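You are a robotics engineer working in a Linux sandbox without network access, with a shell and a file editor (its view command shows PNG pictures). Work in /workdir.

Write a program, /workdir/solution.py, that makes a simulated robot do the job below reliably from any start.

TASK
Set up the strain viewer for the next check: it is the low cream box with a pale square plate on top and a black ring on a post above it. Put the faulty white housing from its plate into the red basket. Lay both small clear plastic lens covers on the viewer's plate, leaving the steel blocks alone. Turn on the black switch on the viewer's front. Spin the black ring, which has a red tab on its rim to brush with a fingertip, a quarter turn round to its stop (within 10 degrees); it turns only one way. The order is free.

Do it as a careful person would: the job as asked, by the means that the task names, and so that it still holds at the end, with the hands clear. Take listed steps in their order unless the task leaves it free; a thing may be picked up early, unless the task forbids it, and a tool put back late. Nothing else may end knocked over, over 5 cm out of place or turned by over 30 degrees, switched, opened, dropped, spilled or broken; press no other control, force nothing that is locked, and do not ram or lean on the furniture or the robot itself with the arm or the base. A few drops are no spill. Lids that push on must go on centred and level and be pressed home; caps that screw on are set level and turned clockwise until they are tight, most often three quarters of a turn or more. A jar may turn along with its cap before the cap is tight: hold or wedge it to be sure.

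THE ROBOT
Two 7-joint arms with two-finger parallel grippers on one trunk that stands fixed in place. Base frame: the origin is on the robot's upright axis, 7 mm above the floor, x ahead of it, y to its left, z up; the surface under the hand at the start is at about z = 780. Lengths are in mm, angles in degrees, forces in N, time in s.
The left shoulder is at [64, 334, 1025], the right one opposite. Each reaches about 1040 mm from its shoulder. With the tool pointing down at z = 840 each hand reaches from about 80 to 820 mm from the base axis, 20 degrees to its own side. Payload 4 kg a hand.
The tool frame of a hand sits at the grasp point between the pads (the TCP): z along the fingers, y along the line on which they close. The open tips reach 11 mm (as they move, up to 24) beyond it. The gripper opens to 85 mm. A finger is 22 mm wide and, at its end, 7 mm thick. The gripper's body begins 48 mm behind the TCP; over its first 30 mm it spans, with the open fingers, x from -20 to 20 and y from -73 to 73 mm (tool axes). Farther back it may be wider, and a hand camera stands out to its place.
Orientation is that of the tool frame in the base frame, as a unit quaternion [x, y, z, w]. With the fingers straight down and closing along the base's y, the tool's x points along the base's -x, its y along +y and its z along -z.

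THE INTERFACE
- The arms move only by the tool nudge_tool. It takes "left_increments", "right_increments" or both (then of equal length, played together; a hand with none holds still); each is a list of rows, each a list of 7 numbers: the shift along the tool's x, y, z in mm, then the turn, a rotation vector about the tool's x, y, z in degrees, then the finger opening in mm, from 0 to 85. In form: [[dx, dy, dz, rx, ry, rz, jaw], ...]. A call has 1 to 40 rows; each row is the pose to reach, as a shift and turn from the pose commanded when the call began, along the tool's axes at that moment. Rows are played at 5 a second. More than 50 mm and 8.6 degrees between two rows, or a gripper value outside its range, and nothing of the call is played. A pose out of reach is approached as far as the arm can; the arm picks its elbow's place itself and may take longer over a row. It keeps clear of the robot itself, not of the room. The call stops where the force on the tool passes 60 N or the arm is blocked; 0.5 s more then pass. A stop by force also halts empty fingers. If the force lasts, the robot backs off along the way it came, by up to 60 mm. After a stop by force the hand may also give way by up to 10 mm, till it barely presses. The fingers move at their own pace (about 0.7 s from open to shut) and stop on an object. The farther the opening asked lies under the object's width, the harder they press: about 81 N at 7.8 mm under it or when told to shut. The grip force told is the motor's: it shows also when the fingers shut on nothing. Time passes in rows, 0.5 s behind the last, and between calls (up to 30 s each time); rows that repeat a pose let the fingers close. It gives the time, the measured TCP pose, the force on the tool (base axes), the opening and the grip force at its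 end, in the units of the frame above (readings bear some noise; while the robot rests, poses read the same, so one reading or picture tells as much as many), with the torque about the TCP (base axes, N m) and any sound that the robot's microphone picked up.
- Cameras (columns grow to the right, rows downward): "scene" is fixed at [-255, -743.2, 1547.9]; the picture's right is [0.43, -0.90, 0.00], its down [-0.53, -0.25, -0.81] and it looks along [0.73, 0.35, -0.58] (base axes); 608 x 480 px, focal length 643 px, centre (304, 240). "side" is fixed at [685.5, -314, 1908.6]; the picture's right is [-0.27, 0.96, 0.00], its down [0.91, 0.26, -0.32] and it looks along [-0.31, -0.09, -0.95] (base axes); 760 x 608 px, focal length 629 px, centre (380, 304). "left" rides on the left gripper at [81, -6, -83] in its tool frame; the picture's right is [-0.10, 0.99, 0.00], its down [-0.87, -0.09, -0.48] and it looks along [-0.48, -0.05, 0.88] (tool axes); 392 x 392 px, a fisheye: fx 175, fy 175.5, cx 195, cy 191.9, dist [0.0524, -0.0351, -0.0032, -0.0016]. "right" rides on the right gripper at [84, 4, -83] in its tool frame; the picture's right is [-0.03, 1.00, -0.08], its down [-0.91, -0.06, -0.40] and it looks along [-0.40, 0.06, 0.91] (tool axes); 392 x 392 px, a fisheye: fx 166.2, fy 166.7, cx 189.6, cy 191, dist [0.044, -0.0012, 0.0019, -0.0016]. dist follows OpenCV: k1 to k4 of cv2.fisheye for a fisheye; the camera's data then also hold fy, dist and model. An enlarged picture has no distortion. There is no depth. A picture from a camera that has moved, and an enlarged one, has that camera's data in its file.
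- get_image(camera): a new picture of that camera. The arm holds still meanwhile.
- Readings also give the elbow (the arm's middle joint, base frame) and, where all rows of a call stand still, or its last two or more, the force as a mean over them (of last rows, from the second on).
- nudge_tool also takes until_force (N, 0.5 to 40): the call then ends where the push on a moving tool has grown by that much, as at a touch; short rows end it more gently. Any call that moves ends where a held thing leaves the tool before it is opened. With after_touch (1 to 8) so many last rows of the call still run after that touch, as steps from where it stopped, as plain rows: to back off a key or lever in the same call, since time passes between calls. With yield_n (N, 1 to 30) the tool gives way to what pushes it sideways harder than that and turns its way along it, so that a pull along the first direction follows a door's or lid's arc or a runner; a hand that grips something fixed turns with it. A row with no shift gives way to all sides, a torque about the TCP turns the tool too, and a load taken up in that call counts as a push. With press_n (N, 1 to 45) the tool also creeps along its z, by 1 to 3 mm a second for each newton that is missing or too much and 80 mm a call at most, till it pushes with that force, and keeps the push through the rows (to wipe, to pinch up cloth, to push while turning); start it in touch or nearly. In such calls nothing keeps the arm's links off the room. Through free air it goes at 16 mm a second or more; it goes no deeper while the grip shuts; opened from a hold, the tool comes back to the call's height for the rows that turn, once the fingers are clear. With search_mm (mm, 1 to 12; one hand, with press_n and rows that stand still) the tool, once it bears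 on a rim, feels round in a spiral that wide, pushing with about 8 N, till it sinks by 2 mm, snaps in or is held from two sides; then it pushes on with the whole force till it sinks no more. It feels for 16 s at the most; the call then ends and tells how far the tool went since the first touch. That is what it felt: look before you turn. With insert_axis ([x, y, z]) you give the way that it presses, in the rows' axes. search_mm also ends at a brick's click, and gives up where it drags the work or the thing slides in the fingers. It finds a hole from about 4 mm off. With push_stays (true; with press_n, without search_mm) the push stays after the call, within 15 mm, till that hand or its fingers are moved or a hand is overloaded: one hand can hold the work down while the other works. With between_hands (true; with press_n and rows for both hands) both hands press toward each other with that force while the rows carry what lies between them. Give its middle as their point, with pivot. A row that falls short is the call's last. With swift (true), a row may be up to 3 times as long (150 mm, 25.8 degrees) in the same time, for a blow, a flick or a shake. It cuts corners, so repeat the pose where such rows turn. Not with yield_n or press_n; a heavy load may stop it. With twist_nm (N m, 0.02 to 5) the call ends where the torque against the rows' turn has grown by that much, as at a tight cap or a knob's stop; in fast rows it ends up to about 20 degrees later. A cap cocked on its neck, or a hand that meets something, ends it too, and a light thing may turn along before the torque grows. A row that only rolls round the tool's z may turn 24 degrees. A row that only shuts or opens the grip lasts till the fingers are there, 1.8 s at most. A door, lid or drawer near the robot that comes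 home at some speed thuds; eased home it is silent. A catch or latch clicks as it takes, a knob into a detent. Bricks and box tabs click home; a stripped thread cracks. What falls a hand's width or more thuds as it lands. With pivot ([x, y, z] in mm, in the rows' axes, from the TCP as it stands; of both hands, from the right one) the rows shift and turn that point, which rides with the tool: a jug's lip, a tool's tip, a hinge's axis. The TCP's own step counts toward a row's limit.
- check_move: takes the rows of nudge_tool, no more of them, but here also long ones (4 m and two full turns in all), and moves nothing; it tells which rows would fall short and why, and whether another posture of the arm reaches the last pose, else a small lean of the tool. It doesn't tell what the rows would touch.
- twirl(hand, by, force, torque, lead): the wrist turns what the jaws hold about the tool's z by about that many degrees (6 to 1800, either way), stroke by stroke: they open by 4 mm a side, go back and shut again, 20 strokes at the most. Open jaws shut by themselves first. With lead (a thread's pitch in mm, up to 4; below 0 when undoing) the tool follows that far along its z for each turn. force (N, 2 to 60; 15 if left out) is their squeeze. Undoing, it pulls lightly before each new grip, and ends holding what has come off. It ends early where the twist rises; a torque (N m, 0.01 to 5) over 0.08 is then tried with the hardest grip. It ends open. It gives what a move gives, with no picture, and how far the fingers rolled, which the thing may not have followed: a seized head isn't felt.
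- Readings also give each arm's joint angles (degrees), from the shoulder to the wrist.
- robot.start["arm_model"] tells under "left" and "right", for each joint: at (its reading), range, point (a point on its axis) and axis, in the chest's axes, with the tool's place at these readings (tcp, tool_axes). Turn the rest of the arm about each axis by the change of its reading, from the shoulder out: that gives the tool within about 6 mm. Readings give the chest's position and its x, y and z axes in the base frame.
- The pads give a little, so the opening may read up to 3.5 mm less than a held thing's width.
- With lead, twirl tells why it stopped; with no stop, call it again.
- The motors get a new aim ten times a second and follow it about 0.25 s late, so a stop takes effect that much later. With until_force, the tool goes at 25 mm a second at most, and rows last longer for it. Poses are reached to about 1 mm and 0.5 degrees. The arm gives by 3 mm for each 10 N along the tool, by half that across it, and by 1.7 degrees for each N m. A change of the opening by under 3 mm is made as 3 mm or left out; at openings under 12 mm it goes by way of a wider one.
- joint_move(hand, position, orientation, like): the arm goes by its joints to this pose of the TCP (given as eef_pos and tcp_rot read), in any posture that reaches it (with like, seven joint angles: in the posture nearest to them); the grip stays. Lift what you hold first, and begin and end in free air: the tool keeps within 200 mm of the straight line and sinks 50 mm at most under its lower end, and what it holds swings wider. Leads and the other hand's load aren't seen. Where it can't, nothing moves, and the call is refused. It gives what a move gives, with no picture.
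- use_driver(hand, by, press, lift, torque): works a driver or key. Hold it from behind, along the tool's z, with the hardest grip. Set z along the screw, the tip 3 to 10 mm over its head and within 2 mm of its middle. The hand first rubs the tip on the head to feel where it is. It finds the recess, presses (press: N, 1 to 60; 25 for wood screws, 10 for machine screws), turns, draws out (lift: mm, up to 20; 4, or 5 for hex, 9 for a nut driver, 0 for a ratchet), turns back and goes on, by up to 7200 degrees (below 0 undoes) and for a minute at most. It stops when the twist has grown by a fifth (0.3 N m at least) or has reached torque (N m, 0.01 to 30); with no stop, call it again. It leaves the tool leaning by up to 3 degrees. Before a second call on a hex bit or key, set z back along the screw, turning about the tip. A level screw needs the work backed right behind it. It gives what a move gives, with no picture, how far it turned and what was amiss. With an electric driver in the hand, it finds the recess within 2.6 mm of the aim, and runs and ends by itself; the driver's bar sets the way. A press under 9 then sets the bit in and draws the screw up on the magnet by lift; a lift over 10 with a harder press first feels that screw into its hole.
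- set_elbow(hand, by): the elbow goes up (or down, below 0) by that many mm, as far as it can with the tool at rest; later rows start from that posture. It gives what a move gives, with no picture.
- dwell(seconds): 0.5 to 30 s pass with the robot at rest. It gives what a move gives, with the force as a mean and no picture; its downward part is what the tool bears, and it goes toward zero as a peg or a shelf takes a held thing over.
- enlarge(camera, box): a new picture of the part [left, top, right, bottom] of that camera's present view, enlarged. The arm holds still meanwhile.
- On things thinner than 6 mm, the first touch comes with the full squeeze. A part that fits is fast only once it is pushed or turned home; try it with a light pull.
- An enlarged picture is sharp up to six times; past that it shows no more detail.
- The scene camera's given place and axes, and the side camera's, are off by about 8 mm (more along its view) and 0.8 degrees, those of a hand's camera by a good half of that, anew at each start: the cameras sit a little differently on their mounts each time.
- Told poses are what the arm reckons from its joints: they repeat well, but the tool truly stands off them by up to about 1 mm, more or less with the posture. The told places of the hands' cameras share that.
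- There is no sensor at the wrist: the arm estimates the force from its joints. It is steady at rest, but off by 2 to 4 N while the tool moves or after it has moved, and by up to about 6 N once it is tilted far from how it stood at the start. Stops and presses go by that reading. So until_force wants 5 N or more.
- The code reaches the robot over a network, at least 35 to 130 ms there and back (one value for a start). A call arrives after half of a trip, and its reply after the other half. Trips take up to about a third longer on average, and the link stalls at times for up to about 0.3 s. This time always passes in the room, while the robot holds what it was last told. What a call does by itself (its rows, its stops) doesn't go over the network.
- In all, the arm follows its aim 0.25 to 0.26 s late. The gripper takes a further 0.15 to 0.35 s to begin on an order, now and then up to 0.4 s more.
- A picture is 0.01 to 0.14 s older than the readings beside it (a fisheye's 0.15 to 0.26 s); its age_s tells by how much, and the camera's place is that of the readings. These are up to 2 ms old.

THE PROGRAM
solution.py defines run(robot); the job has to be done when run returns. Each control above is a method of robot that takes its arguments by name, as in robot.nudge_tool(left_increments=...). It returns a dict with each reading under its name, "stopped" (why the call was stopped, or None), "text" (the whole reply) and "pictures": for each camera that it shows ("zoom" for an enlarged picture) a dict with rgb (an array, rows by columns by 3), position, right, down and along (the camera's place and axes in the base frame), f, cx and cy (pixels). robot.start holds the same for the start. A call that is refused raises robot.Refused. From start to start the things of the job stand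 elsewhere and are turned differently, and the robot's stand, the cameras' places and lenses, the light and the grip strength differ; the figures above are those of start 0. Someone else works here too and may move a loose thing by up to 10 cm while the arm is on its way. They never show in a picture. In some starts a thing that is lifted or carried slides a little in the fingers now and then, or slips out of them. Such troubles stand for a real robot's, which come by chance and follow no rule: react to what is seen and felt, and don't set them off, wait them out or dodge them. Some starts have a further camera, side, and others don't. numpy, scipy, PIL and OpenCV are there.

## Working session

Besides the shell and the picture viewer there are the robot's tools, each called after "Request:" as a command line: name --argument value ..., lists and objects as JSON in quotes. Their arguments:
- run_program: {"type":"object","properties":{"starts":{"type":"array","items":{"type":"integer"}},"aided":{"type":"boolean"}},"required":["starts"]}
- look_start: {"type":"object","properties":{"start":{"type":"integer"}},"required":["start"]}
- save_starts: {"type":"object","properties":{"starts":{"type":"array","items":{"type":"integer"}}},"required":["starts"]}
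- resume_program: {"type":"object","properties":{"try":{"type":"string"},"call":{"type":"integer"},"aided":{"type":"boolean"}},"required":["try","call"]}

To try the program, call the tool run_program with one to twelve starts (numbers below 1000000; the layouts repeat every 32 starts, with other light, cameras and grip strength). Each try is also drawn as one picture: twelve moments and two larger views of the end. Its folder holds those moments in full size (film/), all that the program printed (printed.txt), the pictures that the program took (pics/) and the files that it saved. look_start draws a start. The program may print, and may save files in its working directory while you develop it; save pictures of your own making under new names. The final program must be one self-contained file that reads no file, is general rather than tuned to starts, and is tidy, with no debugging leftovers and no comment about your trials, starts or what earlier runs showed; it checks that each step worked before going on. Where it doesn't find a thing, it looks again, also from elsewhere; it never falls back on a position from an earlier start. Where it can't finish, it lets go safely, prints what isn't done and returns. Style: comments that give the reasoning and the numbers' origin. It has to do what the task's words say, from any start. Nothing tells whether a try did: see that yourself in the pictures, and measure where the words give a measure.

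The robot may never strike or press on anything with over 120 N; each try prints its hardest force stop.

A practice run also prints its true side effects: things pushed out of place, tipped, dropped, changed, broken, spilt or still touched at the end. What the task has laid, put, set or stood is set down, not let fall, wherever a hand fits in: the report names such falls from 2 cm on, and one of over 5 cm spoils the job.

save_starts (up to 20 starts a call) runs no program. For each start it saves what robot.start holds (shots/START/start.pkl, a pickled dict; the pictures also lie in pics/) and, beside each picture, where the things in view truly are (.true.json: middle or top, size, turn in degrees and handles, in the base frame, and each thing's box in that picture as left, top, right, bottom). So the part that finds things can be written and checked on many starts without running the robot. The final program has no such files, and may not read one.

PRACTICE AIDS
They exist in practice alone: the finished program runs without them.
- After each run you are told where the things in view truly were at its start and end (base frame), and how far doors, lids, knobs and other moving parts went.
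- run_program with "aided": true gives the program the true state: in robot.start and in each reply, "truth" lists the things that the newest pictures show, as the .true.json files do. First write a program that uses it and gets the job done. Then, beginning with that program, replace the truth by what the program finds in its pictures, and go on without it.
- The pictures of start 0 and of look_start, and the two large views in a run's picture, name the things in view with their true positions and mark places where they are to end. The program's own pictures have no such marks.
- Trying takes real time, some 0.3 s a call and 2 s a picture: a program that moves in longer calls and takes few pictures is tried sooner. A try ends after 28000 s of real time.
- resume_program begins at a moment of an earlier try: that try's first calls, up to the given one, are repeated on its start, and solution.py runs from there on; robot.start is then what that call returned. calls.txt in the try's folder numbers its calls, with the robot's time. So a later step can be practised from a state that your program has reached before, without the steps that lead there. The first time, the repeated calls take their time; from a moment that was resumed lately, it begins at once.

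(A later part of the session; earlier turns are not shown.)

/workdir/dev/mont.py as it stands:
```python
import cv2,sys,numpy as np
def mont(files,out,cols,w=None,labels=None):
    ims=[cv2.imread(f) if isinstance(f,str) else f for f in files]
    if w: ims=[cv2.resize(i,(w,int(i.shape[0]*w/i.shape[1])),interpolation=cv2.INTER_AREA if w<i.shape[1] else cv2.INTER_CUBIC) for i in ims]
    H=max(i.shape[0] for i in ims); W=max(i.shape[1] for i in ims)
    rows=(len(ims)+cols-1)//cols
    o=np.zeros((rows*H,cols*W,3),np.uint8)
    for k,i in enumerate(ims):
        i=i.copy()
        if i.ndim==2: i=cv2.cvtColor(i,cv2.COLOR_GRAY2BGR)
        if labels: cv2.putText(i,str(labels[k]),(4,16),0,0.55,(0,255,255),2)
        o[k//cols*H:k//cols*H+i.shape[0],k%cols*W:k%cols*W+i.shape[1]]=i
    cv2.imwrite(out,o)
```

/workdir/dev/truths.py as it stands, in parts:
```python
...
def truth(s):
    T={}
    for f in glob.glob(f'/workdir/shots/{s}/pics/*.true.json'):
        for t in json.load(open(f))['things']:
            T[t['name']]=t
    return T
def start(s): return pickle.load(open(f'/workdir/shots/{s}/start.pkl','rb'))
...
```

```bash
cd /workdir; cat > solution.py <<'E'
import numpy as np, time
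def proj(p,X):
    d=np.array(X)-p['position']; z=d@p['along']
    return np.array([p['cx']+p['f']*(d@p['right'])/z,p['cy']+p['f']*(d@p['down'])/z]),z
def run(robot):
    s=robot.start
    T={t['name']:t for t in s['truth']}
    H,W=s['pictures']['scene']['rgb'].shape[:2]
    for i in range(3):
        for j in range(3):
            robot.enlarge(camera='scene',box=[W*j/3,H*i/3,W*(j+1)/3,H*(i+1)/3])
    for cam in ('scene','side'):
        p=s['pictures'][cam]; H,W=p['rgb'].shape[:2]
        st=np.array(T['strain viewer stage']['top'])
        for X,r in [(st+[0,0,60],230),(T['faulty housing']['centre'],60),(T['sample lens cover']['centre'],60),(T['dull lens cover']['centre'],60)]:
            u,z=proj(p,X); h=r*p['f']/z
            try: robot.enlarge(camera=cam,box=[float(v) for v in (max(0,u[0]-h),max(0,u[1]-h),min(W,u[0]+h),min(H,u[1]+h))])
            except robot.Refused as e: print(e); robot.enlarge(camera=cam,box=[0,0,100,100])
E
cd dev; python3 -c "
from truths import *
for s in range(40):
    T=truth(s); print(s,[(T[n]['tilt'],T[n]['foot_top_z'][1]-T[n]['foot_top_z'][0]) for n in ('faulty housing','sample lens cover','dull lens cover')], start(s)['pictures']['scene']['rgb'].shape,start(s)['pictures']['scene']['f'],start(s)['pictures']['right']['f'],[k for k in T['faulty housing'] if k not in ('name','centre','size','yaw','tilt','foot_top_z','box')])
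"
```

```text
0 [(0, 19.0), (0, 15.0), (0, 15.0)] (480, 608, 3) 642.9 166.2 []
1 [(177, 27.0), (0, 17.0), (0, 17.0)] (480, 608, 3) 497.1 171.0 []
2 [(0, 22.0), (0, 17.0), (0, 17.0)] (480, 608, 3) 632.8 170.2 []
3 [(0, 20.0), (0, 16.0), (0, 16.0)] (480, 608, 3) 659.4 184.1 []
4 [(0, 21.0), (0, 17.0), (0, 17.0)] (480, 608, 3) 446.9 172.9 []
5 [(0, 19.0), (0, 15.0), (0, 15.0)] (480, 608, 3) 659.4 173.1 []
6 [(0, 21.0), (0, 17.0), (0, 17.0)] (480, 608, 3) 659.4 175.3 []
7 [(0, 19.0), (0, 15.0), (0, 15.0)] (480, 608, 3) 659.4 187.5 []
8 [(0, 21.0), (0, 16.0), (0, 16.0)] (480, 608, 3) 659.4 169.2 []
9 [(0, 22.0), (0, 17.0), (0, 17.0)] (480, 608, 3) 659.4 174.6 []
10 [(0, 19.0), (0, 16.0), (0, 16.0)] (480, 608, 3) 516.8 170.1 []
11 [(0, 19.0), (0, 16.0), (0, 16.0)] (480, 608, 3) 619.4 174.8 []
12 [(0, 18.0), (0, 15.0), (0, 15.0)] (480, 608, 3) 659.4 170.7 []
13 [(0, 20.0), (0, 15.0), (0, 15.0)] (480, 608, 3) 659.4 175.6 []
14 [(0, 19.0), (0, 15.0), (0, 15.0)] (480, 608, 3) 554.5 173.3 []
15 [(180, 22.0), (0, 17.0), (0, 17.0)] (480, 608, 3) 659.4 182.3 []
16 [(0, 19.0), (0, 16.0), (0, 16.0)] (480, 608, 3) 552.2 182.6 []
17 [(0, 18.0), (0, 14.0), (0, 14.0)] (480, 608, 3) 659.4 179.1 []
18 [(0, 19.0), (0, 16.0), (0, 16.0)] (480, 608, 3) 659.4 173.3 []
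19 [(0, 19.0), (0, 15.0), (0, 15.0)] (480, 608, 3) 522.0 182.1 []
20 [(0, 21.0), (0, 16.0), (0, 16.0)] (480, 608, 3) 659.4 176.0 []
21 [(180, 21.0), (0, 17.0), (0, 17.0)] (480, 608, 3) 498.5 169.9 []
22 [(176, 28.0), (0, 17.0), (0, 17.0)] (480, 608, 3) 474.7 176.1 []
23 [(0, 19.0), (0, 15.0), (0, 15.0)] (480, 608, 3) 659.4 187.4 []
24 [(0, 19.0), (0, 15.0), (0, 15.0)] (480, 608, 3) 659.4 165.2 []
25 [(0, 19.0), (0, 15.0), (0, 15.0)] (480, 608, 3) 486.1 174.5 []
26 [(0, 20.0), (0, 15.0), (0, 15.0)] (480, 608, 3) 538.4 171.7 []
27 [(0, 21.0), (0, 17.0), (0, 17.0)] (480, 608, 3) 659.4 175.7 []
28 [(0, 21.0), (0, 17.0), (0, 17.0)] (480, 608, 3) 659.4 170.4 []
29 [(180, 21.0), (0, 17.0), (0, 17.0)] (480, 608, 3) 491.2 180.8 []
30 [(0, 19.0), (0, 15.0), (0, 15.0)] (480, 608, 3) 659.4 183.8 []
31 [(0, 20.0), (0, 15.0), (0, 15.0)] (480, 608, 3) 599.8 176.7 []
32 [(0, 19.0), (0, 15.0), (0, 15.0)] (480, 608, 3) 659.4 180.9 []
33 [(165, 40.0), (0, 17.0), (0, 17.0)] (480, 608, 3) 582.1 166.7 []
34 [(0, 22.0), (0, 17.0), (0, 17.0)] (480, 608, 3) 553.4 172.8 []
35 [(0, 20.0), (0, 16.0), (0, 16.0)] (480, 608, 3) 641.9 187.3 []
36 [(0, 21.0), (0, 17.0), (0, 17.0)] (480, 608, 3) 509.6 179.8 []
37 [(0, 19.0), (0, 15.0), (0, 15.0)] (480, 608, 3) 551.5 192.6 []
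38 [(0, 21.0), (0, 17.0), (0, 17.0)] (480, 608, 3) 659.4 177.9 []
39 [(0, 19.0), (0, 15.0), (0, 15.0)] (480, 608, 3) 515.0 175.2 []
```

Request:
run_program --starts '[1,15,19]' --aided true

```text
start 1: the program ran to its end; ended at 1 s after 17 calls; force stops 0; side effects: none; picture: runs/004_start1/film.png
truly, at the start (base frame, mm): faulty housing middle [661.0, -590.0, 993.0], turned -99.0 degrees; reject basket middle [485.0, -177.0, 917.0], turned 176.0 degrees; sample lens cover middle [536.0, -799.0, 893.0], turned 21.0 degrees; strain viewer stage top [595.0, -549.0, 983.0], turned -88.0 degrees; dull lens cover middle [533.0, -329.0, 893.0], turned -60.0 degrees; strain viewer switch middle [473.0, -554.0, 940.0], turned to 0.0 degrees (shut 0.0, open 90.0); strain viewer filter ring middle [587.0, -549.0, 1190.0], turned to 0.0 degrees (shut 0.0, open 90.0); colour record sheet middle [397.0, 554.0, 885.0], its own corners [[307.0, 656.0, 884.0], [337.0, 432.0, 884.0], [486.0, 452.0, 884.0], [457.0, 676.0, 884.0]], 100% lying open; thickness gauge plunger middle [551.0, 43.0, 1156.0], slid to -0.0 (shut 0.0, open 49.0)
truly, at the end (base frame, mm): faulty housing middle [661.0, -590.0, 993.0], turned -99.0 degrees; reject basket middle [485.0, -177.0, 917.0], turned 176.0 degrees; sample lens cover middle [536.0, -799.0, 893.0], turned 21.0 degrees; strain viewer stage top [595.0, -549.0, 983.0], turned -88.0 degrees; dull lens cover middle [533.0, -329.0, 893.0], turned -60.0 degrees; strain viewer switch middle [473.0, -554.0, 940.0], turned to 0.0 degrees (shut 0.0, open 90.0); strain viewer filter ring middle [587.0, -549.0, 1190.0], turned to 0.0 degrees (shut 0.0, open 90.0); colour record sheet middle [397.0, 554.0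, 885.0], its own corners [[307.0, 656.0, 884.0], [337.0, 432.0, 884.0], [486.0, 452.0, 884.0], [457.0, 676.0, 884.0]], 100% lying open; thickness gauge plunger middle [551.0, 43.0, 1156.0], slid to -0.0 (shut 0.0, open 49.0)
truly, parts that move: strain viewer switch turns from 0 (shut) to 90 (open) degrees: 0 at the start, 0 to 0 on the way, 0 at the end; strain viewer filter ring turns from 0 (shut) to 90 (open) degrees: 0 at the start, 0 to 0 on the way, 0 at the end; thickness gauge plunger slides from 0 (shut) to 49 (open) mm: -0 at the start, -0 to -0 on the way, -0 at the end

start 15: the program ran to its end; ended at 1 s after 17 calls; force stops 0; side effects: none; picture: runs/004_start15/film.png
truly, at the start (base frame, mm): faulty housing middle [302.0, -669.0, 997.0], turned 30.0 degrees; reject basket middle [349.0, -941.0, 920.0], turned 10.0 degrees; sample lens cover middle [162.0, -464.0, 896.0], turned 146.0 degrees; strain viewer stage top [278.0, -725.0, 986.0], turned 96.0 degrees; dull lens cover middle [54.0, -879.0, 896.0], turned 33.0 degrees; strain viewer switch middle [399.0, -713.0, 943.0], turned to 0.0 degrees (shut 0.0, open 90.0); strain viewer filter ring middle [286.0, -725.0, 1194.0], turned to 0.0 degrees (shut 0.0, open 90.0)
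truly, at the end (base frame, mm): faulty housing middle [302.0, -669.0, 997.0], turned 30.0 degrees; reject basket middle [349.0, -941.0, 920.0], turned 10.0 degrees; sample lens cover middle [162.0, -464.0, 896.0], turned 146.0 degrees; strain viewer stage top [278.0, -725.0, 986.0], turned 96.0 degrees; dull lens cover middle [54.0, -879.0, 896.0], turned 33.0 degrees; strain viewer switch middle [399.0, -713.0, 943.0], turned to 0.0 degrees (shut 0.0, open 90.0); strain viewer filter ring middle [286.0, -725.0, 1194.0], turned to 0.0 degrees (shut 0.0, open 90.0)
truly, parts that move: strain viewer switch turns from 0 (shut) to 90 (open) degrees: 0 at the start, 0 to 0 on the way, 0 at the end; strain viewer filter ring turns from 0 (shut) to 90 (open) degrees: 0 at the start, 0 to 0 on the way, 0 at the end

start 19: the program ran to its end; ended at 1 s after 17 calls; force stops 0; side effects: none; picture: runs/004_start19/film.png
truly, at the start (base frame, mm): faulty housing middle [601.0, -600.0, 863.0], turned 53.0 degrees; reject basket middle [458.0, -376.0, 797.0], turned -86.0 degrees; sample lens cover middle [489.0, -639.0, 776.0], turned -18.0 degrees; strain viewer stage top [628.0, -578.0, 854.0], turned -83.0 degrees; dull lens cover middle [645.0, -206.0, 776.0], turned -67.0 degrees; strain viewer switch middle [523.0, -591.0, 817.0], turned to 0.0 degrees (shut 0.0, open 90.0); strain viewer filter ring middle [621.0, -579.0, 1034.0], turned to 0.0 degrees (shut 0.0, open 90.0); thickness gauge plunger middle [552.0, -70.0, 1004.0], slid to -0.0 (shut 0.0, open 42.0); light booth light selector middle [530.0, 238.0, 1189.0], turned to -0.0 degrees (shut 0.0, open 120.0)
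truly, at the end (base frame, mm): faulty housing middle [601.0, -600.0, 863.0], turned 53.0 degrees; reject basket middle [458.0, -376.0, 797.0], turned -86.0 degrees; sample lens cover middle [489.0, -639.0, 776.0], turned -18.0 degrees; strain viewer stage top [628.0, -578.0, 854.0], turned -83.0 degrees; dull lens cover middle [645.0, -206.0, 776.0], turned -67.0 degrees; strain viewer switch middle [523.0, -591.0, 817.0], turned to 0.0 degrees (shut 0.0, open 90.0); strain viewer filter ring middle [621.0, -579.0, 1034.0], turned to 0.0 degrees (shut 0.0, open 90.0); thickness gauge plunger middle [552.0, -70.0, 1004.0], slid to -0.0 (shut 0.0, open 42.0); light booth light selector middle [530.0, 238.0, 1189.0], turned to -0.0 degrees (shut 0.0, open 120.0)
truly, parts that move: strain viewer switch turns from 0 (shut) to 90 (open) degrees: 0 at the start, 0 to 0 on the way, 0 at the end; strain viewer filter ring turns from 0 (shut) to 90 (open) degrees: 0 at the start, 0 to 0 on the way, 0 at the end; thickness gauge plunger slides from 0 (shut) to 42 (open) mm: -0 at the start, -0 to -0 on the way, -0 at the end; light booth light selector turns from 0 (shut) to 120 (open) degrees: -0 at the start, -0 to -0 on the way, -0 at the end
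```

```bash
cd /workdir/dev; python3 -c "
from mont import *
mont([f'../runs/004_start{s}/pics/{k:03d}_zoom.png' for s in (1,15,19) for k in (11,15,12,16,13,17)],'m1.png',6,w=330)
"
```

```text
(no output)
```

View /workdir/dev/m1.png

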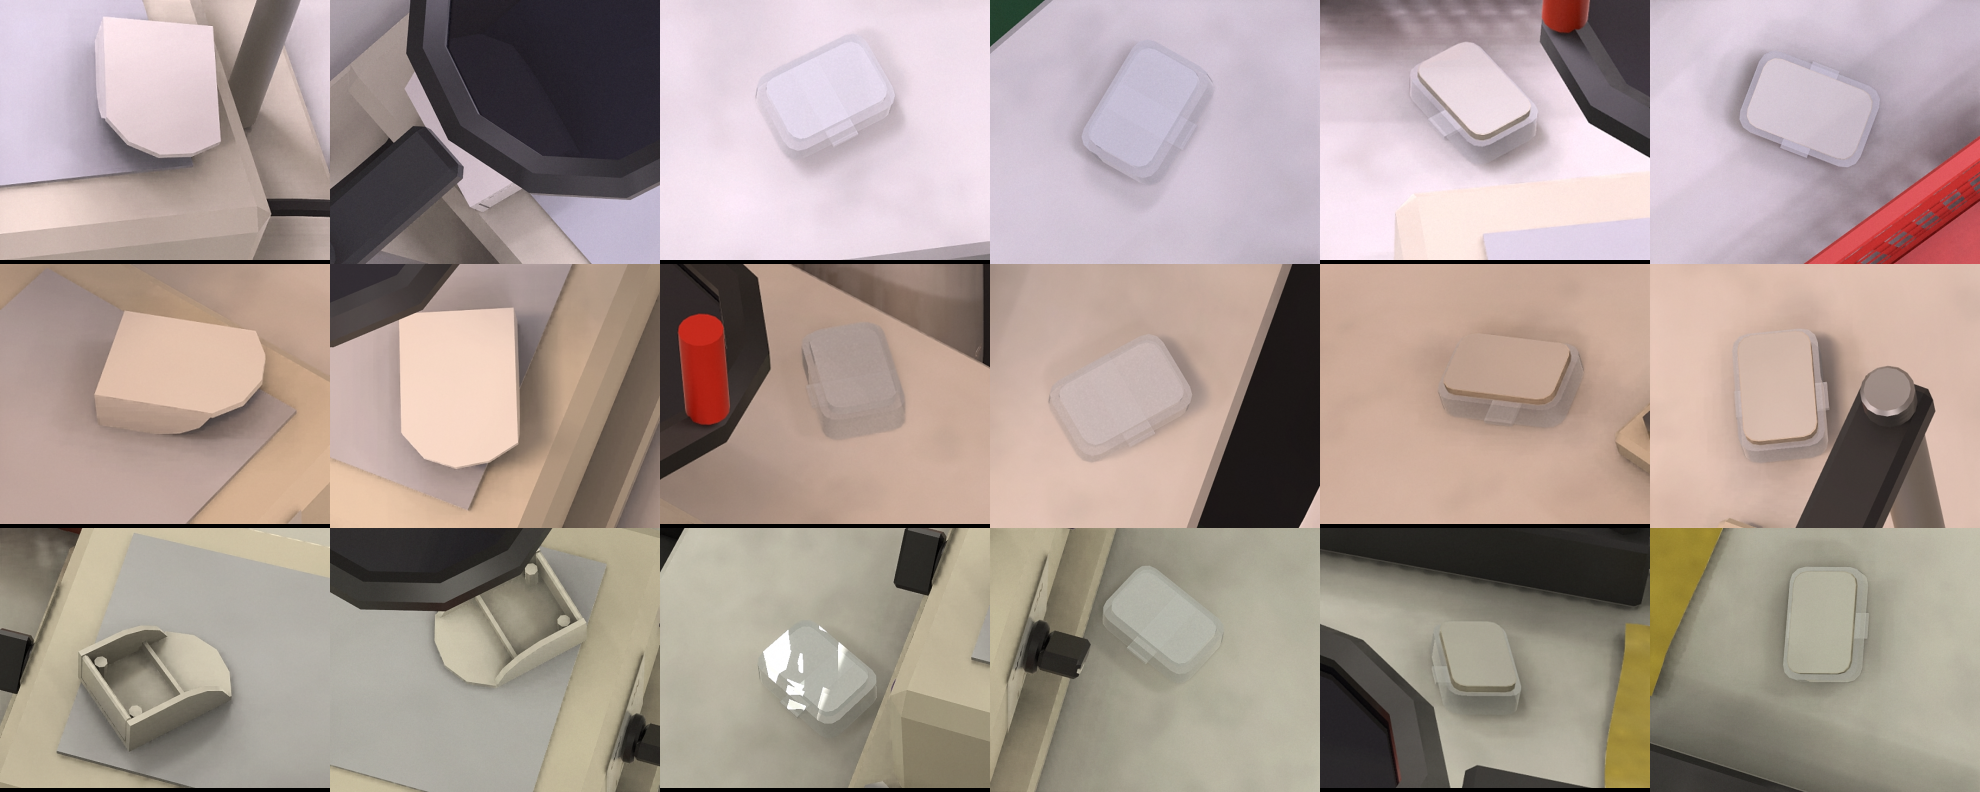

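```bash
cd /workdir/dev; cat > vis0.py <<'E'
import json,cv2,numpy as np
from scipy.spatial.transform import Rotation as Rot
def load(path):
    d=json.load(open(path+'.json')); d={k:(np.array(v,float) if isinstance(v,list) else v) for k,v in d.items()}
    d['rgb']=cv2.imread(path+'.png')[:,:,::-1].copy(); return d
def proj(p,X):
    d=np.asarray(X,float)-p['position']; z=d@p['along']
    return np.stack([p['cx']+p['f']*(d@p['right'])/z,p['cy']+p['f']*(d@p['down'])/z],-1)
def frame(T):
    st=T['strain viewer stage']; s=T['reject basket']['size'][0]/236
    a=np.radians(st['yaw']+90); R=Rot.from_euler('z',a).as_matrix()
    o=np.array(st['top'])-[0,0,92*s]
    return o,R,s
def ortho(p,fr,c,u,v,half,res,grid=20):
    o,R,s=fr; n=int(2*half/res); t=(np.arange(n)+.5)*res-half
    A,B=np.meshgrid(t,-t)
    X=np.array(c)+A[...,None]*u+B[...,None]*v
    uv=proj(p,o+s*X@R.T).astype(np.float32)-0.5
    im=cv2.remap(p['rgb'],uv[...,0],uv[...,1],cv2.INTER_CUBIC)[:,:,::-1].copy()
    cu,cv_=np.dot(c,u),np.dot(c,v)
    ov=im.copy()
    for g in range(-2000,2000,grid):
        x=int(round((g-cu+half)/res-.5)); y=int(round((half-(g-cv_))/res-.5))
        if 0<=x<n: cv2.line(ov,(x,0),(x,n),(255,128,0),1); cv2.putText(im,str(g),(x-8,10),0,.35,(0,0,255),1); cv2.putText(ov,str(g),(x-8,10),0,.35,(0,0,255),1)
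        if 0<=y<n: cv2.line(ov,(0,y),(n,y),(255,128,0),1); cv2.putText(im,str(g),(0,y+4),0,.35,(0,0,255),1); cv2.putText(ov,str(g),(0,y+4),0,.35,(0,0,255),1)
    return cv2.addWeighted(im,.7,ov,.3,0)
E
python3 -c "
from vis0 import *; from truths import *; from mont import *
ims=[]
for s,f in [(0,'003_start0/pics/001'),(1,'004_start1/pics/010'),(19,'004_start19/pics/014')]:
    p=load('../runs/'+f+'_zoom'); fr=frame(truth(s))
    ims.append(ortho(p,fr,[20,0,92],[1,0,0],[0,1,0],150,.5))
for s,f in [(0,'003_start0/pics/001'),(1,'004_start1/pics/010'),(19,'004_start19/pics/014')]:
    p=load('../runs/'+f+'_zoom'); fr=frame(truth(s))
    ims.append(ortho(p,fr,[20,0,8],[1,0,0],[0,1,0],150,.5))
mont(ims,'m1.png',3)
"
```

```text
(no output)
```

View /workdir/dev/m1.png

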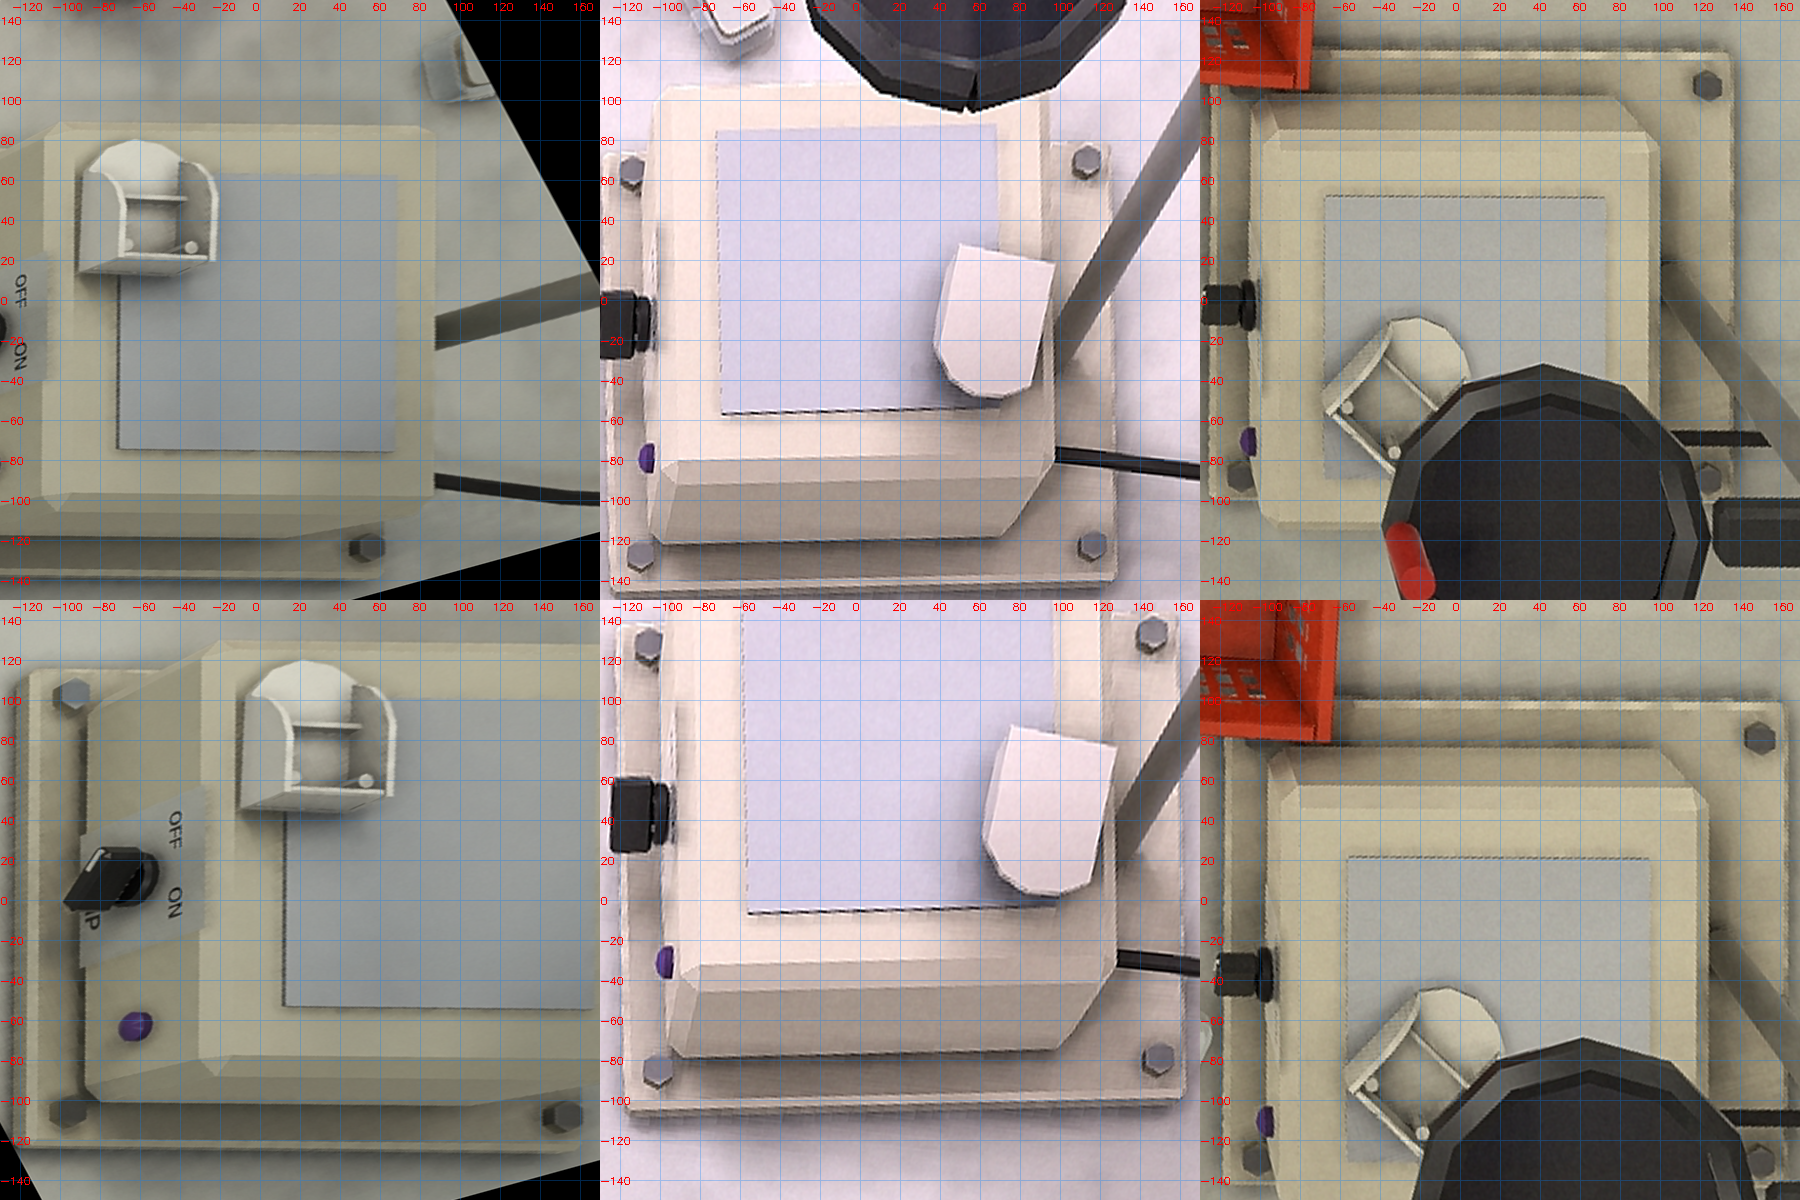

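```bash
cd /workdir/dev; cat > ef.py <<'E'
import numpy as np, cv2, json
from scipy.spatial import ConvexHull
from scipy.spatial.transform import Rotation as Rot
from scipy.optimize import least_squares
class Solid:
    def __init__(self, pts, tone='light', smooth=False, name=''):
        self.pts=pts=np.asarray(pts,float); self.tone=tone; self.name=name
        h=ConvexHull(pts); eq=h.equations
        self.planes=np.unique(eq.round(5),axis=0)
        E=[];N=[]
        for i,(tri,nb) in enumerate(zip(h.simplices,h.neighbors)):
            for k,j in enumerate(nb):
                if j>i and eq[i,:3]@eq[j,:3]<0.9995:
                    E.append(np.delete(tri,k)); N.append([eq[i],eq[j]])
        self.E=np.array(E); self.N=np.array(N)
        self.sharp=(self.N[:,0,:3]*self.N[:,1,:3]).sum(1)<(0.1 if smooth else 0.8)
def ngon(r,n,a0=0): a=np.radians(a0)+np.arange(n)*2*np.pi/n; return r*np.c_[np.cos(a),np.sin(a)]
def prism(xy,*zs): return np.vstack([np.c_[xy,np.full(len(xy),z)] for z in zs])
def cbox(lo,hi,c=0):
    lo=np.array(lo,float);hi=np.array(hi,float); m=(lo+hi)/2; h=(hi-lo)/2
    sg=np.array([[a,b,d] for a in(-1,1) for b in(-1,1) for d in(-1,1)])
    if c==0: return m+sg*h
    return np.vstack([m+sg*(h-c+c*np.eye(3)[k]) for k in range(3)])
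def hidden(P,C,solids,shrink=0.3):
    out=np.zeros(len(P),bool); D=C-P
    for s in solids:
        a=P@s.planes[:,:3].T+s.planes[:,3]+shrink; b=D@s.planes[:,:3].T
        t=-a/np.where(np.abs(b)<1e-9,1e-9,b)
        out|=np.maximum(np.where(b<0,t,-9).max(1),0)<np.minimum(np.where(b>=0,t,9).min(1),1)
    return out
def samples(solids,C,step,occl=()):
    out=[]
    for k,s in enumerate(solids):
        fr=(s.N[...,:3]@C+s.N[...,3])>0; sil=fr[:,0]!=fr[:,1]
        use=sil|(fr.all(1)&s.sharp&(s.tone=='light'))
        for (i,j),sl in zip(s.E[use],sil[use]):
            L=np.linalg.norm(s.pts[i]-s.pts[j]); n=int(L/step+.7)
            for t in (np.arange(n)+.5)/max(n,1): out.append((k,i,j,t,sl))
    off=np.cumsum([0]+[len(s.pts) for s in solids]); o=np.array(out); k=o[:,0].astype(int)
    I=off[k]+o[:,1].astype(int); J=off[k]+o[:,2].astype(int); t=o[:,3]
    V=np.vstack([s.pts for s in solids]); P=V[I]+(V[J]-V[I])*t[:,None]
    ok=~hidden(P,C,list(solids)+list(occl))
    return I[ok],J[ok],t[ok],k[ok]
def search(img,u,n,rng,thr=4):
    ts=np.arange(-rng-1,rng+1.01,.5)
    m=(u[:,None]+n[:,None]*ts[None,:,None]-.5).astype(np.float32)
    pr=cv2.remap(img,m[...,0],m[...,1],cv2.INTER_LINEAR,borderMode=cv2.BORDER_REPLICATE)
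    g=np.linalg.norm(pr[:,2:]-pr[:,:-2],axis=2); ts=ts[1:-1]
    pk=(g[:,1:-1]>=g[:,2:])&(g[:,1:-1]>g[:,:-2])
    sc=np.where(pk,np.sqrt(g[:,1:-1])*np.exp(-.5*(ts[1:-1]/rng)**2),0); b=sc.argmax(1)+1; r=np.arange(len(u))
    a,c,d=g[r,b-1],g[r,b],g[r,b+1]; off=ts[b]+.25*(a-d)/np.minimum(a-2*c+d,-1e-6)
    H,W=img.shape[:2]
    ok=(sc.max(1)>0)&(c>thr)&(u[:,0]>3)&(u[:,1]>3)&(u[:,0]<W-3)&(u[:,1]<H-3)
    return u+n*off[:,None],ok
def camproj(v,x,P):
    # x: 6-dof correction of the object's pose in this view
    o,R,s=v['fr']; Q=o+s*(Rot.from_rotvec(x[:3]).apply(P)+x[3:])@R.T
    d=Q-v['position']; z=d@v['along']
    return np.stack([v['cx']+v['f']*(d@v['right'])/z,v['cy']+v['f']*(d@v['down'])/z],-1)
def campos(v,x):
    o,R,s=v['fr']; return Rot.from_rotvec(-x[:3]).apply((v['position']-o)@R/s-x[3:])
def match(v,solids,step,rng_mm,tones=None,thr=3):
    C=campos(v,v['x']); I,J,t,k=samples(solids,C,step)
    if tones: m=np.array([solids[i].tone in tones for i in k]); I,J,t,k=I[m],J[m],t[m],k[m]
    V=np.vstack([s.pts for s in solids]); P=V[I]+(V[J]-V[I])*t[:,None]
    u=camproj(v,v['x'],P); d=camproj(v,v['x'],V[J])-camproj(v,v['x'],V[I]); n=d[:,::-1]*[1,-1]; n/=np.linalg.norm(n,axis=1)[:,None]+1e-9
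    px=v['f']/np.linalg.norm(C-V.mean(0))
    if 'img' not in v: v['img']=cv2.GaussianBlur(v['rgb'].astype(np.float32),(0,0),.8)
    w,ok=search(v['img'],u,n,max(2,round(rng_mm*px)),thr)
    return I[ok],J[ok],t[ok,None],w[ok],n[ok]/px
def resid(v,x,V,m):
    I,J,t,w,n=m; return ((camproj(v,x,V[I]+(V[J]-V[I])*t)-w)*n).sum(1)
def draw(v,solids,up=2):
    im=cv2.resize(v['rgb'][:,:,::-1],None,fx=up,fy=up,interpolation=cv2.INTER_CUBIC)
    V=np.vstack([s.pts for s in solids]);C=campos(v,v['x'])
    I,J,t,k=samples(solids,C,4*np.linalg.norm(C-V.mean(0))/v['f'])
    for u in camproj(v,v['x'],V[I]+(V[J]-V[I])*t[:,None]): cv2.circle(im,(int(u[0]*up),int(u[1]*up)),1,(0,255,0),-1)
    return im
E
cat > fitv.py <<'E'
from ef import *; from vis0 import load,frame; from truths import *; from mont import *
P0=dict(pl=70,bx=100,bz=90,bc=8,bb=10,x0=-120,x1=160,by=120,bh=10,ro=69,ri=64.5,rh=7.5,tr=7,t1=332,ax0=70,ax1=130,aw=13,az0=275,az1=291,px=118,pr=10,pz=300,kr=15,kx=-108,ka=15,kb=5,kx1=-130,bo=105,bo2=145,br=7,bt=14)
def pts(p):
    g=type('P',(),p); o=[]
    o.append((cbox([-g.pl,-g.pl,g.bz],[g.pl,g.pl,92]),'light',False))
    o.append((cbox([-g.bx,-g.bx,g.bb],[g.bx,g.bx,g.bz],g.bc),'light',False))
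    o.append((cbox([g.x0,-g.by,0],[g.x1,g.by,g.bh],2.5),'light',False))
    o.append((np.vstack([prism(ngon(g.ro,12),0),prism(ngon(g.ri,12),-g.rh,g.rh)])+[-5,0,283],'dark',False))
    o.append((prism(ngon(g.tr,16),291,g.t1)+[-65,0,0],'red',True))
    o.append((cbox([g.ax0,-g.aw,g.az0],[g.ax1,g.aw,g.az1],3),'dark',False))
    o.append((prism(ngon(g.pr,16),10,g.pz)+[g.px,0,0],'steel',True))
    o.append((prism(ngon(g.kr,16),-100,g.kx)[:,[2,0,1]]+[0,0,52],'dark',True))
    o.append((Rot.from_euler('x',-45,degrees=True).apply(cbox([g.kx1,-g.kb,-g.ka],[g.kx,g.kb,g.ka],2))+[0,0,52],'dark',False))
    for x in (-g.bo,g.bo2):
        for y in (-g.bo,g.bo): o.append((prism(ngon(g.br,12),g.bh,g.bt)+[x,y,0],'steel',True))
    return o
mk=lambda p:[Solid(*a) for a in pts(p)]
if __name__=='__main__':
  views=[]
  for s,f in [(0,'003_start0/pics/008')]+[(s,f'004_start{s}/pics/0{k}') for s in(1,15,19) for k in(10,14)]:
    v=load('../runs/'+f+'_zoom'); v['fr']=frame(truth(s)); v['x']=np.zeros(6); views.append(v)
  S=mk(P0); V=np.vstack([s.pts for s in S]); W=np.r_[[1/.015]*3,[1/15]*3]
  for v in views:
    for r,tn in [(25,('dark','red'))]*3+[(12,('dark','red'))]*2+[(6,None),(4,None),(3,None)]:
        m=match(v,S,4,r,tn); v['x']=least_squares(lambda x:np.r_[resid(v,x,V,m),x*W*r/3],v['x'],loss='soft_l1',f_scale=r/5,x_scale=1/W).x
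  for k in (1,2,4):
    v=load(f'../runs/003_start0/pics/00{k}_zoom'); v['fr']=frame(truth(0)); v['x']=np.array([0,0,0,-1.5,-6,0.]) if k==1 else views[7]['x'].copy()
    for r in (5,3,2):
        m=match(v,S,3,r); x0=v['x'].copy(); v['x']=least_squares(lambda x:np.r_[resid(v,x,V,m),(x-x0)*W*5],v['x'],loss='soft_l1',f_scale=r/5,x_scale=1/W).x
    views.append(v)
  keys=list(P0); p=np.array([P0[k] for k in keys],float); p0=p.copy(); G=[0,1,2,3,4,5,6,7,7,7]
  for r in (4,3,2,1.5,1.2):
    S=mk(dict(zip(keys,p))); M=[match(v,S,3 if i!=8 else 1,r) for i,v in enumerate(views)]
    def f(z):
        V=np.vstack([a[0] for a in pts(dict(zip(keys,z[:len(p)])))]); X=z[len(p):].reshape(-1,6)
        return np.concatenate([resid(v,X[g],V,m) for v,g,m in zip(views,G,M)]+[(X*W).ravel()*.5,(z[:len(p)]-p0)*.05])
    z=least_squares(f,np.r_[p,np.concatenate([v['x'] for v in views[:8]])],loss='cauchy',f_scale=r/4,max_nfev=12,x_scale='jac'); p=z.x[:len(p)]
    for v,g in zip(views,G): v['x']=z.x[len(p):].reshape(-1,6)[g]
    print(np.median(abs(z.fun)))
  print(dict(zip(keys,p.round(1).tolist())))
  S=mk(dict(zip(keys,p))); mont([draw(v,S) for v in [views[i] for i in (1,3,5,7,8,9)]],'m1.png',3,w=680)
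  import pickle; pickle.dump(views,open('views0.pkl','wb'))
E
time python3 fitv.py
```

```text
0.347054084337698
0.2359404830496436
0.2028372786022486
0.19724640133048454
0.19172130332001647
{'pl': 69.9, 'bx': 100.1, 'bz': 89.8, 'bc': 8.0, 'bb': 13.8, 'x0': -119.8, 'x1': 159.9, 'by': 119.7, 'bh': 13.2, 'ro': 66.8, 'ri': 66.9, 'rh': 4.0, 'tr': 7.2, 't1': 324.9, 'ax0': 65.2, 'ax1': 135.0, 'aw': 12.0, 'az0': 275.1, 'az1': 289.8, 'px': 120.4, 'pr': 12.5, 'pz': 299.1, 'kr': 10.8, 'kx': -108.1, 'ka': 14.9, 'kb': 4.9, 'kx1': -127.8, 'bo': 104.0, 'bo2': 144.2, 'br': 7.4, 'bt': 19.2}
real	0m15.180s
user	0m25.410s
sys	0m0.285s
```

View /workdir/dev/m1.png

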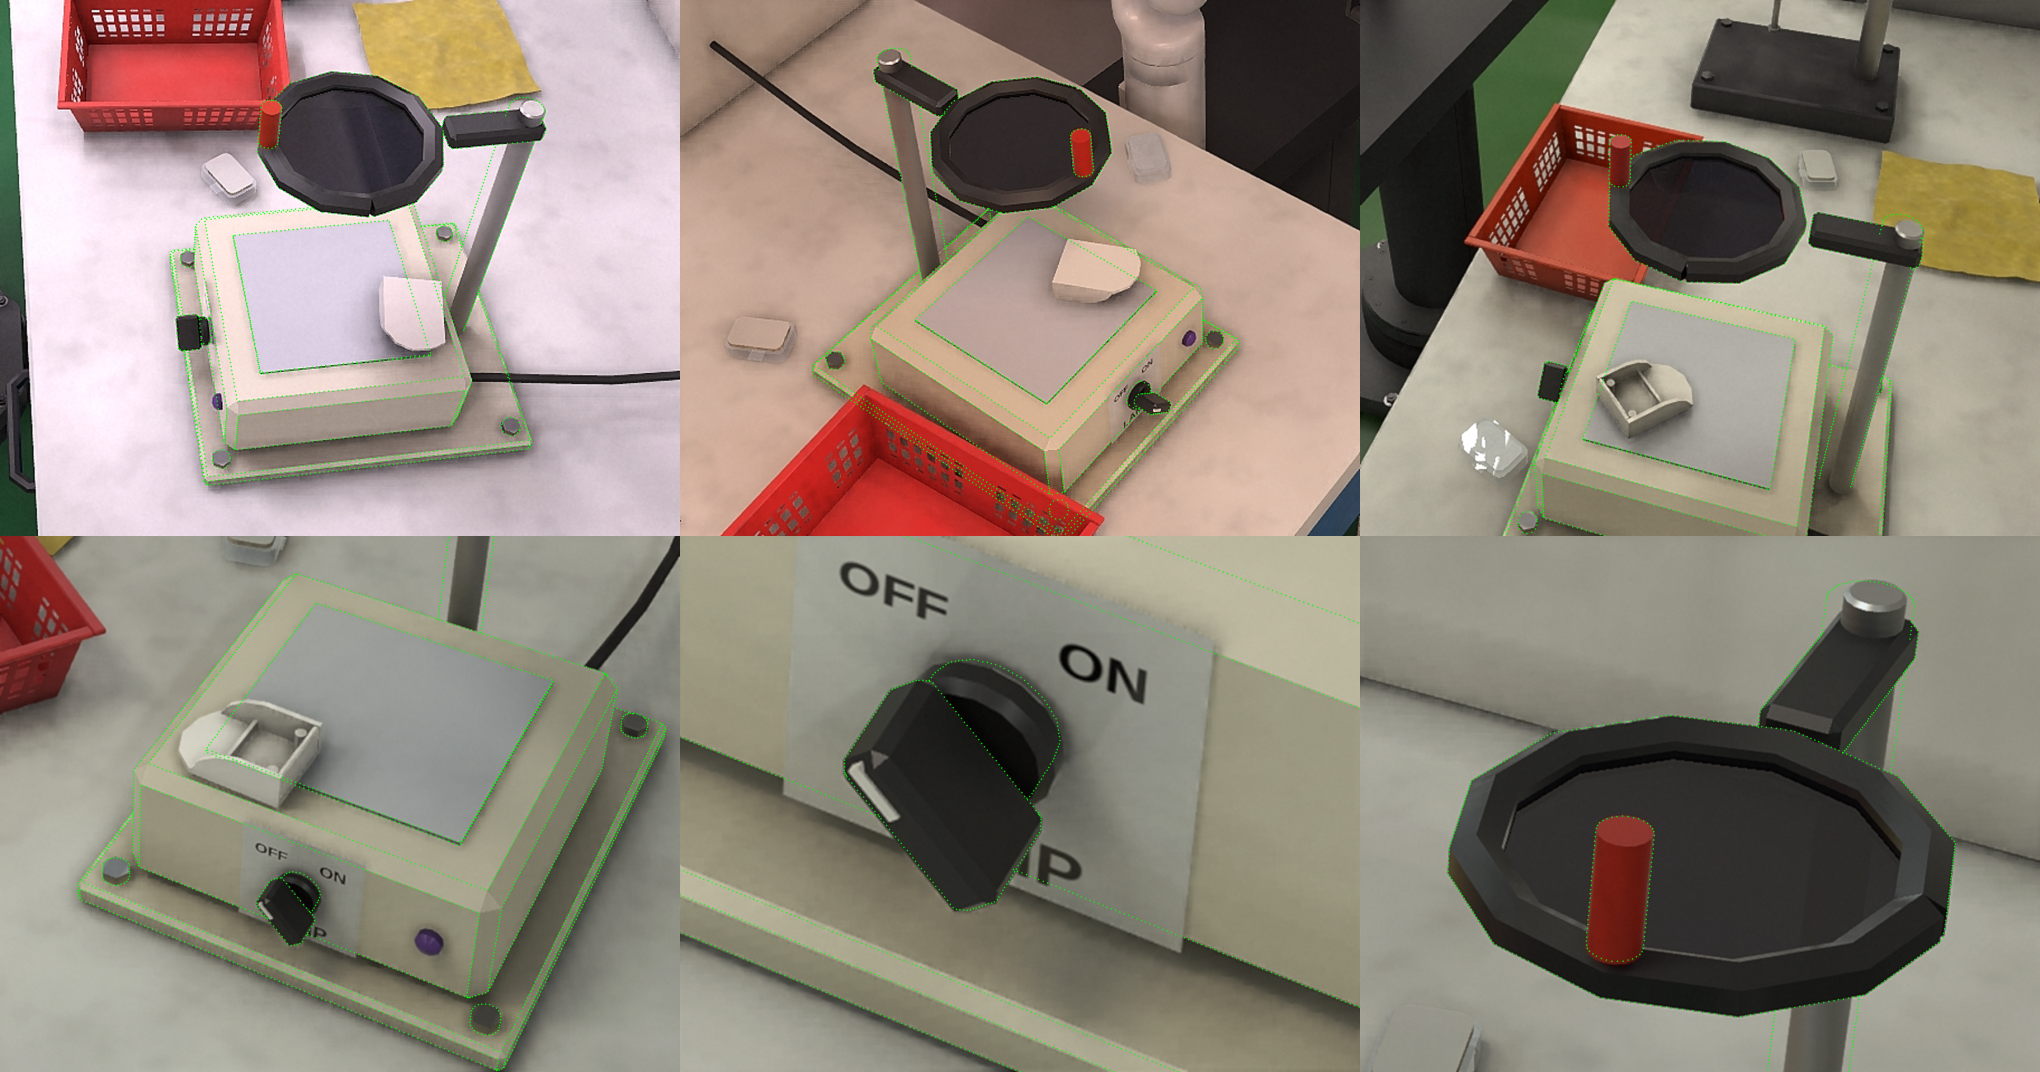

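```bash
cd /workdir/dev; sed -i 's/^P0=.*/P0=dict(pl=70,bx=100,bz=90,bc=8,bb=12,x0=-120,x1=160,by=120,bh=12,ro=66.9,ri=60,rh=4,tr=7,t1=325,ax0=65,ax1=135,aw=12,az0=275,az1=290,px=125,pr=10,pz=300,kr=11,kx=-108,ka=15,kb=5,kx1=-128,bo=104,bo2=144,br=7.4,bt=18,rz=283,bch=2.5)/; s/prism(ngon(g.ro,12),0),prism(ngon(g.ri,12),-g.rh,g.rh)\])+\[-5,0,283\]/prism(ngon(g.ro,12),-g.rh,g.rh),prism(ngon(g.ri,12),-8,8)])+[-5,0,g.rz]/; s/g.by,g.bh\],2.5)/g.by,g.bh],g.bch)/' fitv.py; python3 fitv.py
cat > meas.py <<'E'
from ef import *; from vis0 import load,ortho; from truths import *; from mont import *
import pickle
views=pickle.load(open('views0.pkl','rb'))
def cal(s,k):
    "calibrated camera (true base frame) for zoom k of run 004"
    v=load(f'../runs/004_start{s}/pics/{k:03d}_zoom' if isinstance(k,int) else f'../runs/004_start{s}/pics/000_{k}')
    side=(k=='side') or (isinstance(k,int) and k>=14)
    b=views[{1:1,15:3,19:5}[s]+side]; return fix(v,b)
def fix(v,b):
    o,R,sc=b['fr']; x=b['x']; v=dict(v)
    v['position']=o+sc*R@campos(b,x); M=R@Rot.from_rotvec(-x[:3]).as_matrix()@R.T
    for a in('right','down','along'): v[a]=M@v[a]
    v['fr']=b['fr']; v['x']=np.zeros(6); return v
def objfr(s,n):
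    T=truth(s);t=T[n]; return np.array(t['centre'][:2]+[t['foot_top_z'][0]]),Rot.from_euler('z',t['yaw'],degrees=True).as_matrix(),T['reject basket']['size'][0]/236
X,Y,Z=np.eye(3)
if __name__=='__main__':
  ims=[]
  h0=fix(load('../runs/003_start0/pics/003_zoom'),views[7])
  ims.append(ortho(cal(15,15),objfr(15,'faulty housing'),[0,0,20],X,Y,45,.18,10))
  ims.append(ortho(cal(19,11),objfr(19,'faulty housing'),[0,0,20],X,Y,45,.18,10))
  ims.append(ortho(h0,objfr(0,'faulty housing'),[0,24,10],X,Z,45,.18,10))
  ims.append(ortho(cal(19,11),objfr(19,'faulty housing'),[0,-24,10],X,Z,45,.18,10))
  ims.append(ortho(cal(1,17),objfr(1,'dull lens cover'),[0,0,15.5],X,Y,45,.18,10))
  ims.append(ortho(cal(19,17),objfr(19,'dull lens cover'),[0,0,15.5],X,Y,45,.18,10))
  ims.append(ortho(cal(15,13),objfr(15,'dull lens cover'),[0,-17,8],X,Z,45,.18,10))
  ims.append(ortho(cal(1,'side'),objfr(1,'reject basket'),[0,0,61],X,Y,150,.6,20))
  mont(ims,'m1.png',4)
  ims=[ortho(cal(s,c),views[i]['fr'],[150,300,0],X,Y,750,2.2,100) for s,c,i in [(1,'side',1),(19,'scene',5),(15,'side',3)]]
  mont(ims,'m2.png',3)
E
python3 meas.py
```

```text
0.22269476434710406
0.1732752630374993
0.14035272383173972
0.13095276819835416
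0.1293184522465553
{'pl': 69.8, 'bx': 100.0, 'bz': 89.9, 'bc': 8.0, 'bb': 13.8, 'x0': -119.9, 'x1': 160.0, 'by': 120.0, 'bh': 13.8, 'ro': 66.8, 'ri': 59.9, 'rh': 4.0, 'tr': 7.2, 't1': 324.7, 'ax0': 65.1, 'ax1': 134.8, 'aw': 12.0, 'az0': 275.0, 'az1': 289.6, 'px': 124.9, 'pr': 8.9, 'pz': 298.7, 'kr': 10.7, 'kx': -108.0, 'ka': 14.9, 'kb': 4.9, 'kx1': -127.7, 'bo': 103.9, 'bo2': 144.0, 'br': 7.5, 'bt': 19.2, 'rz': 282.8, 'bch': 3.1}
```

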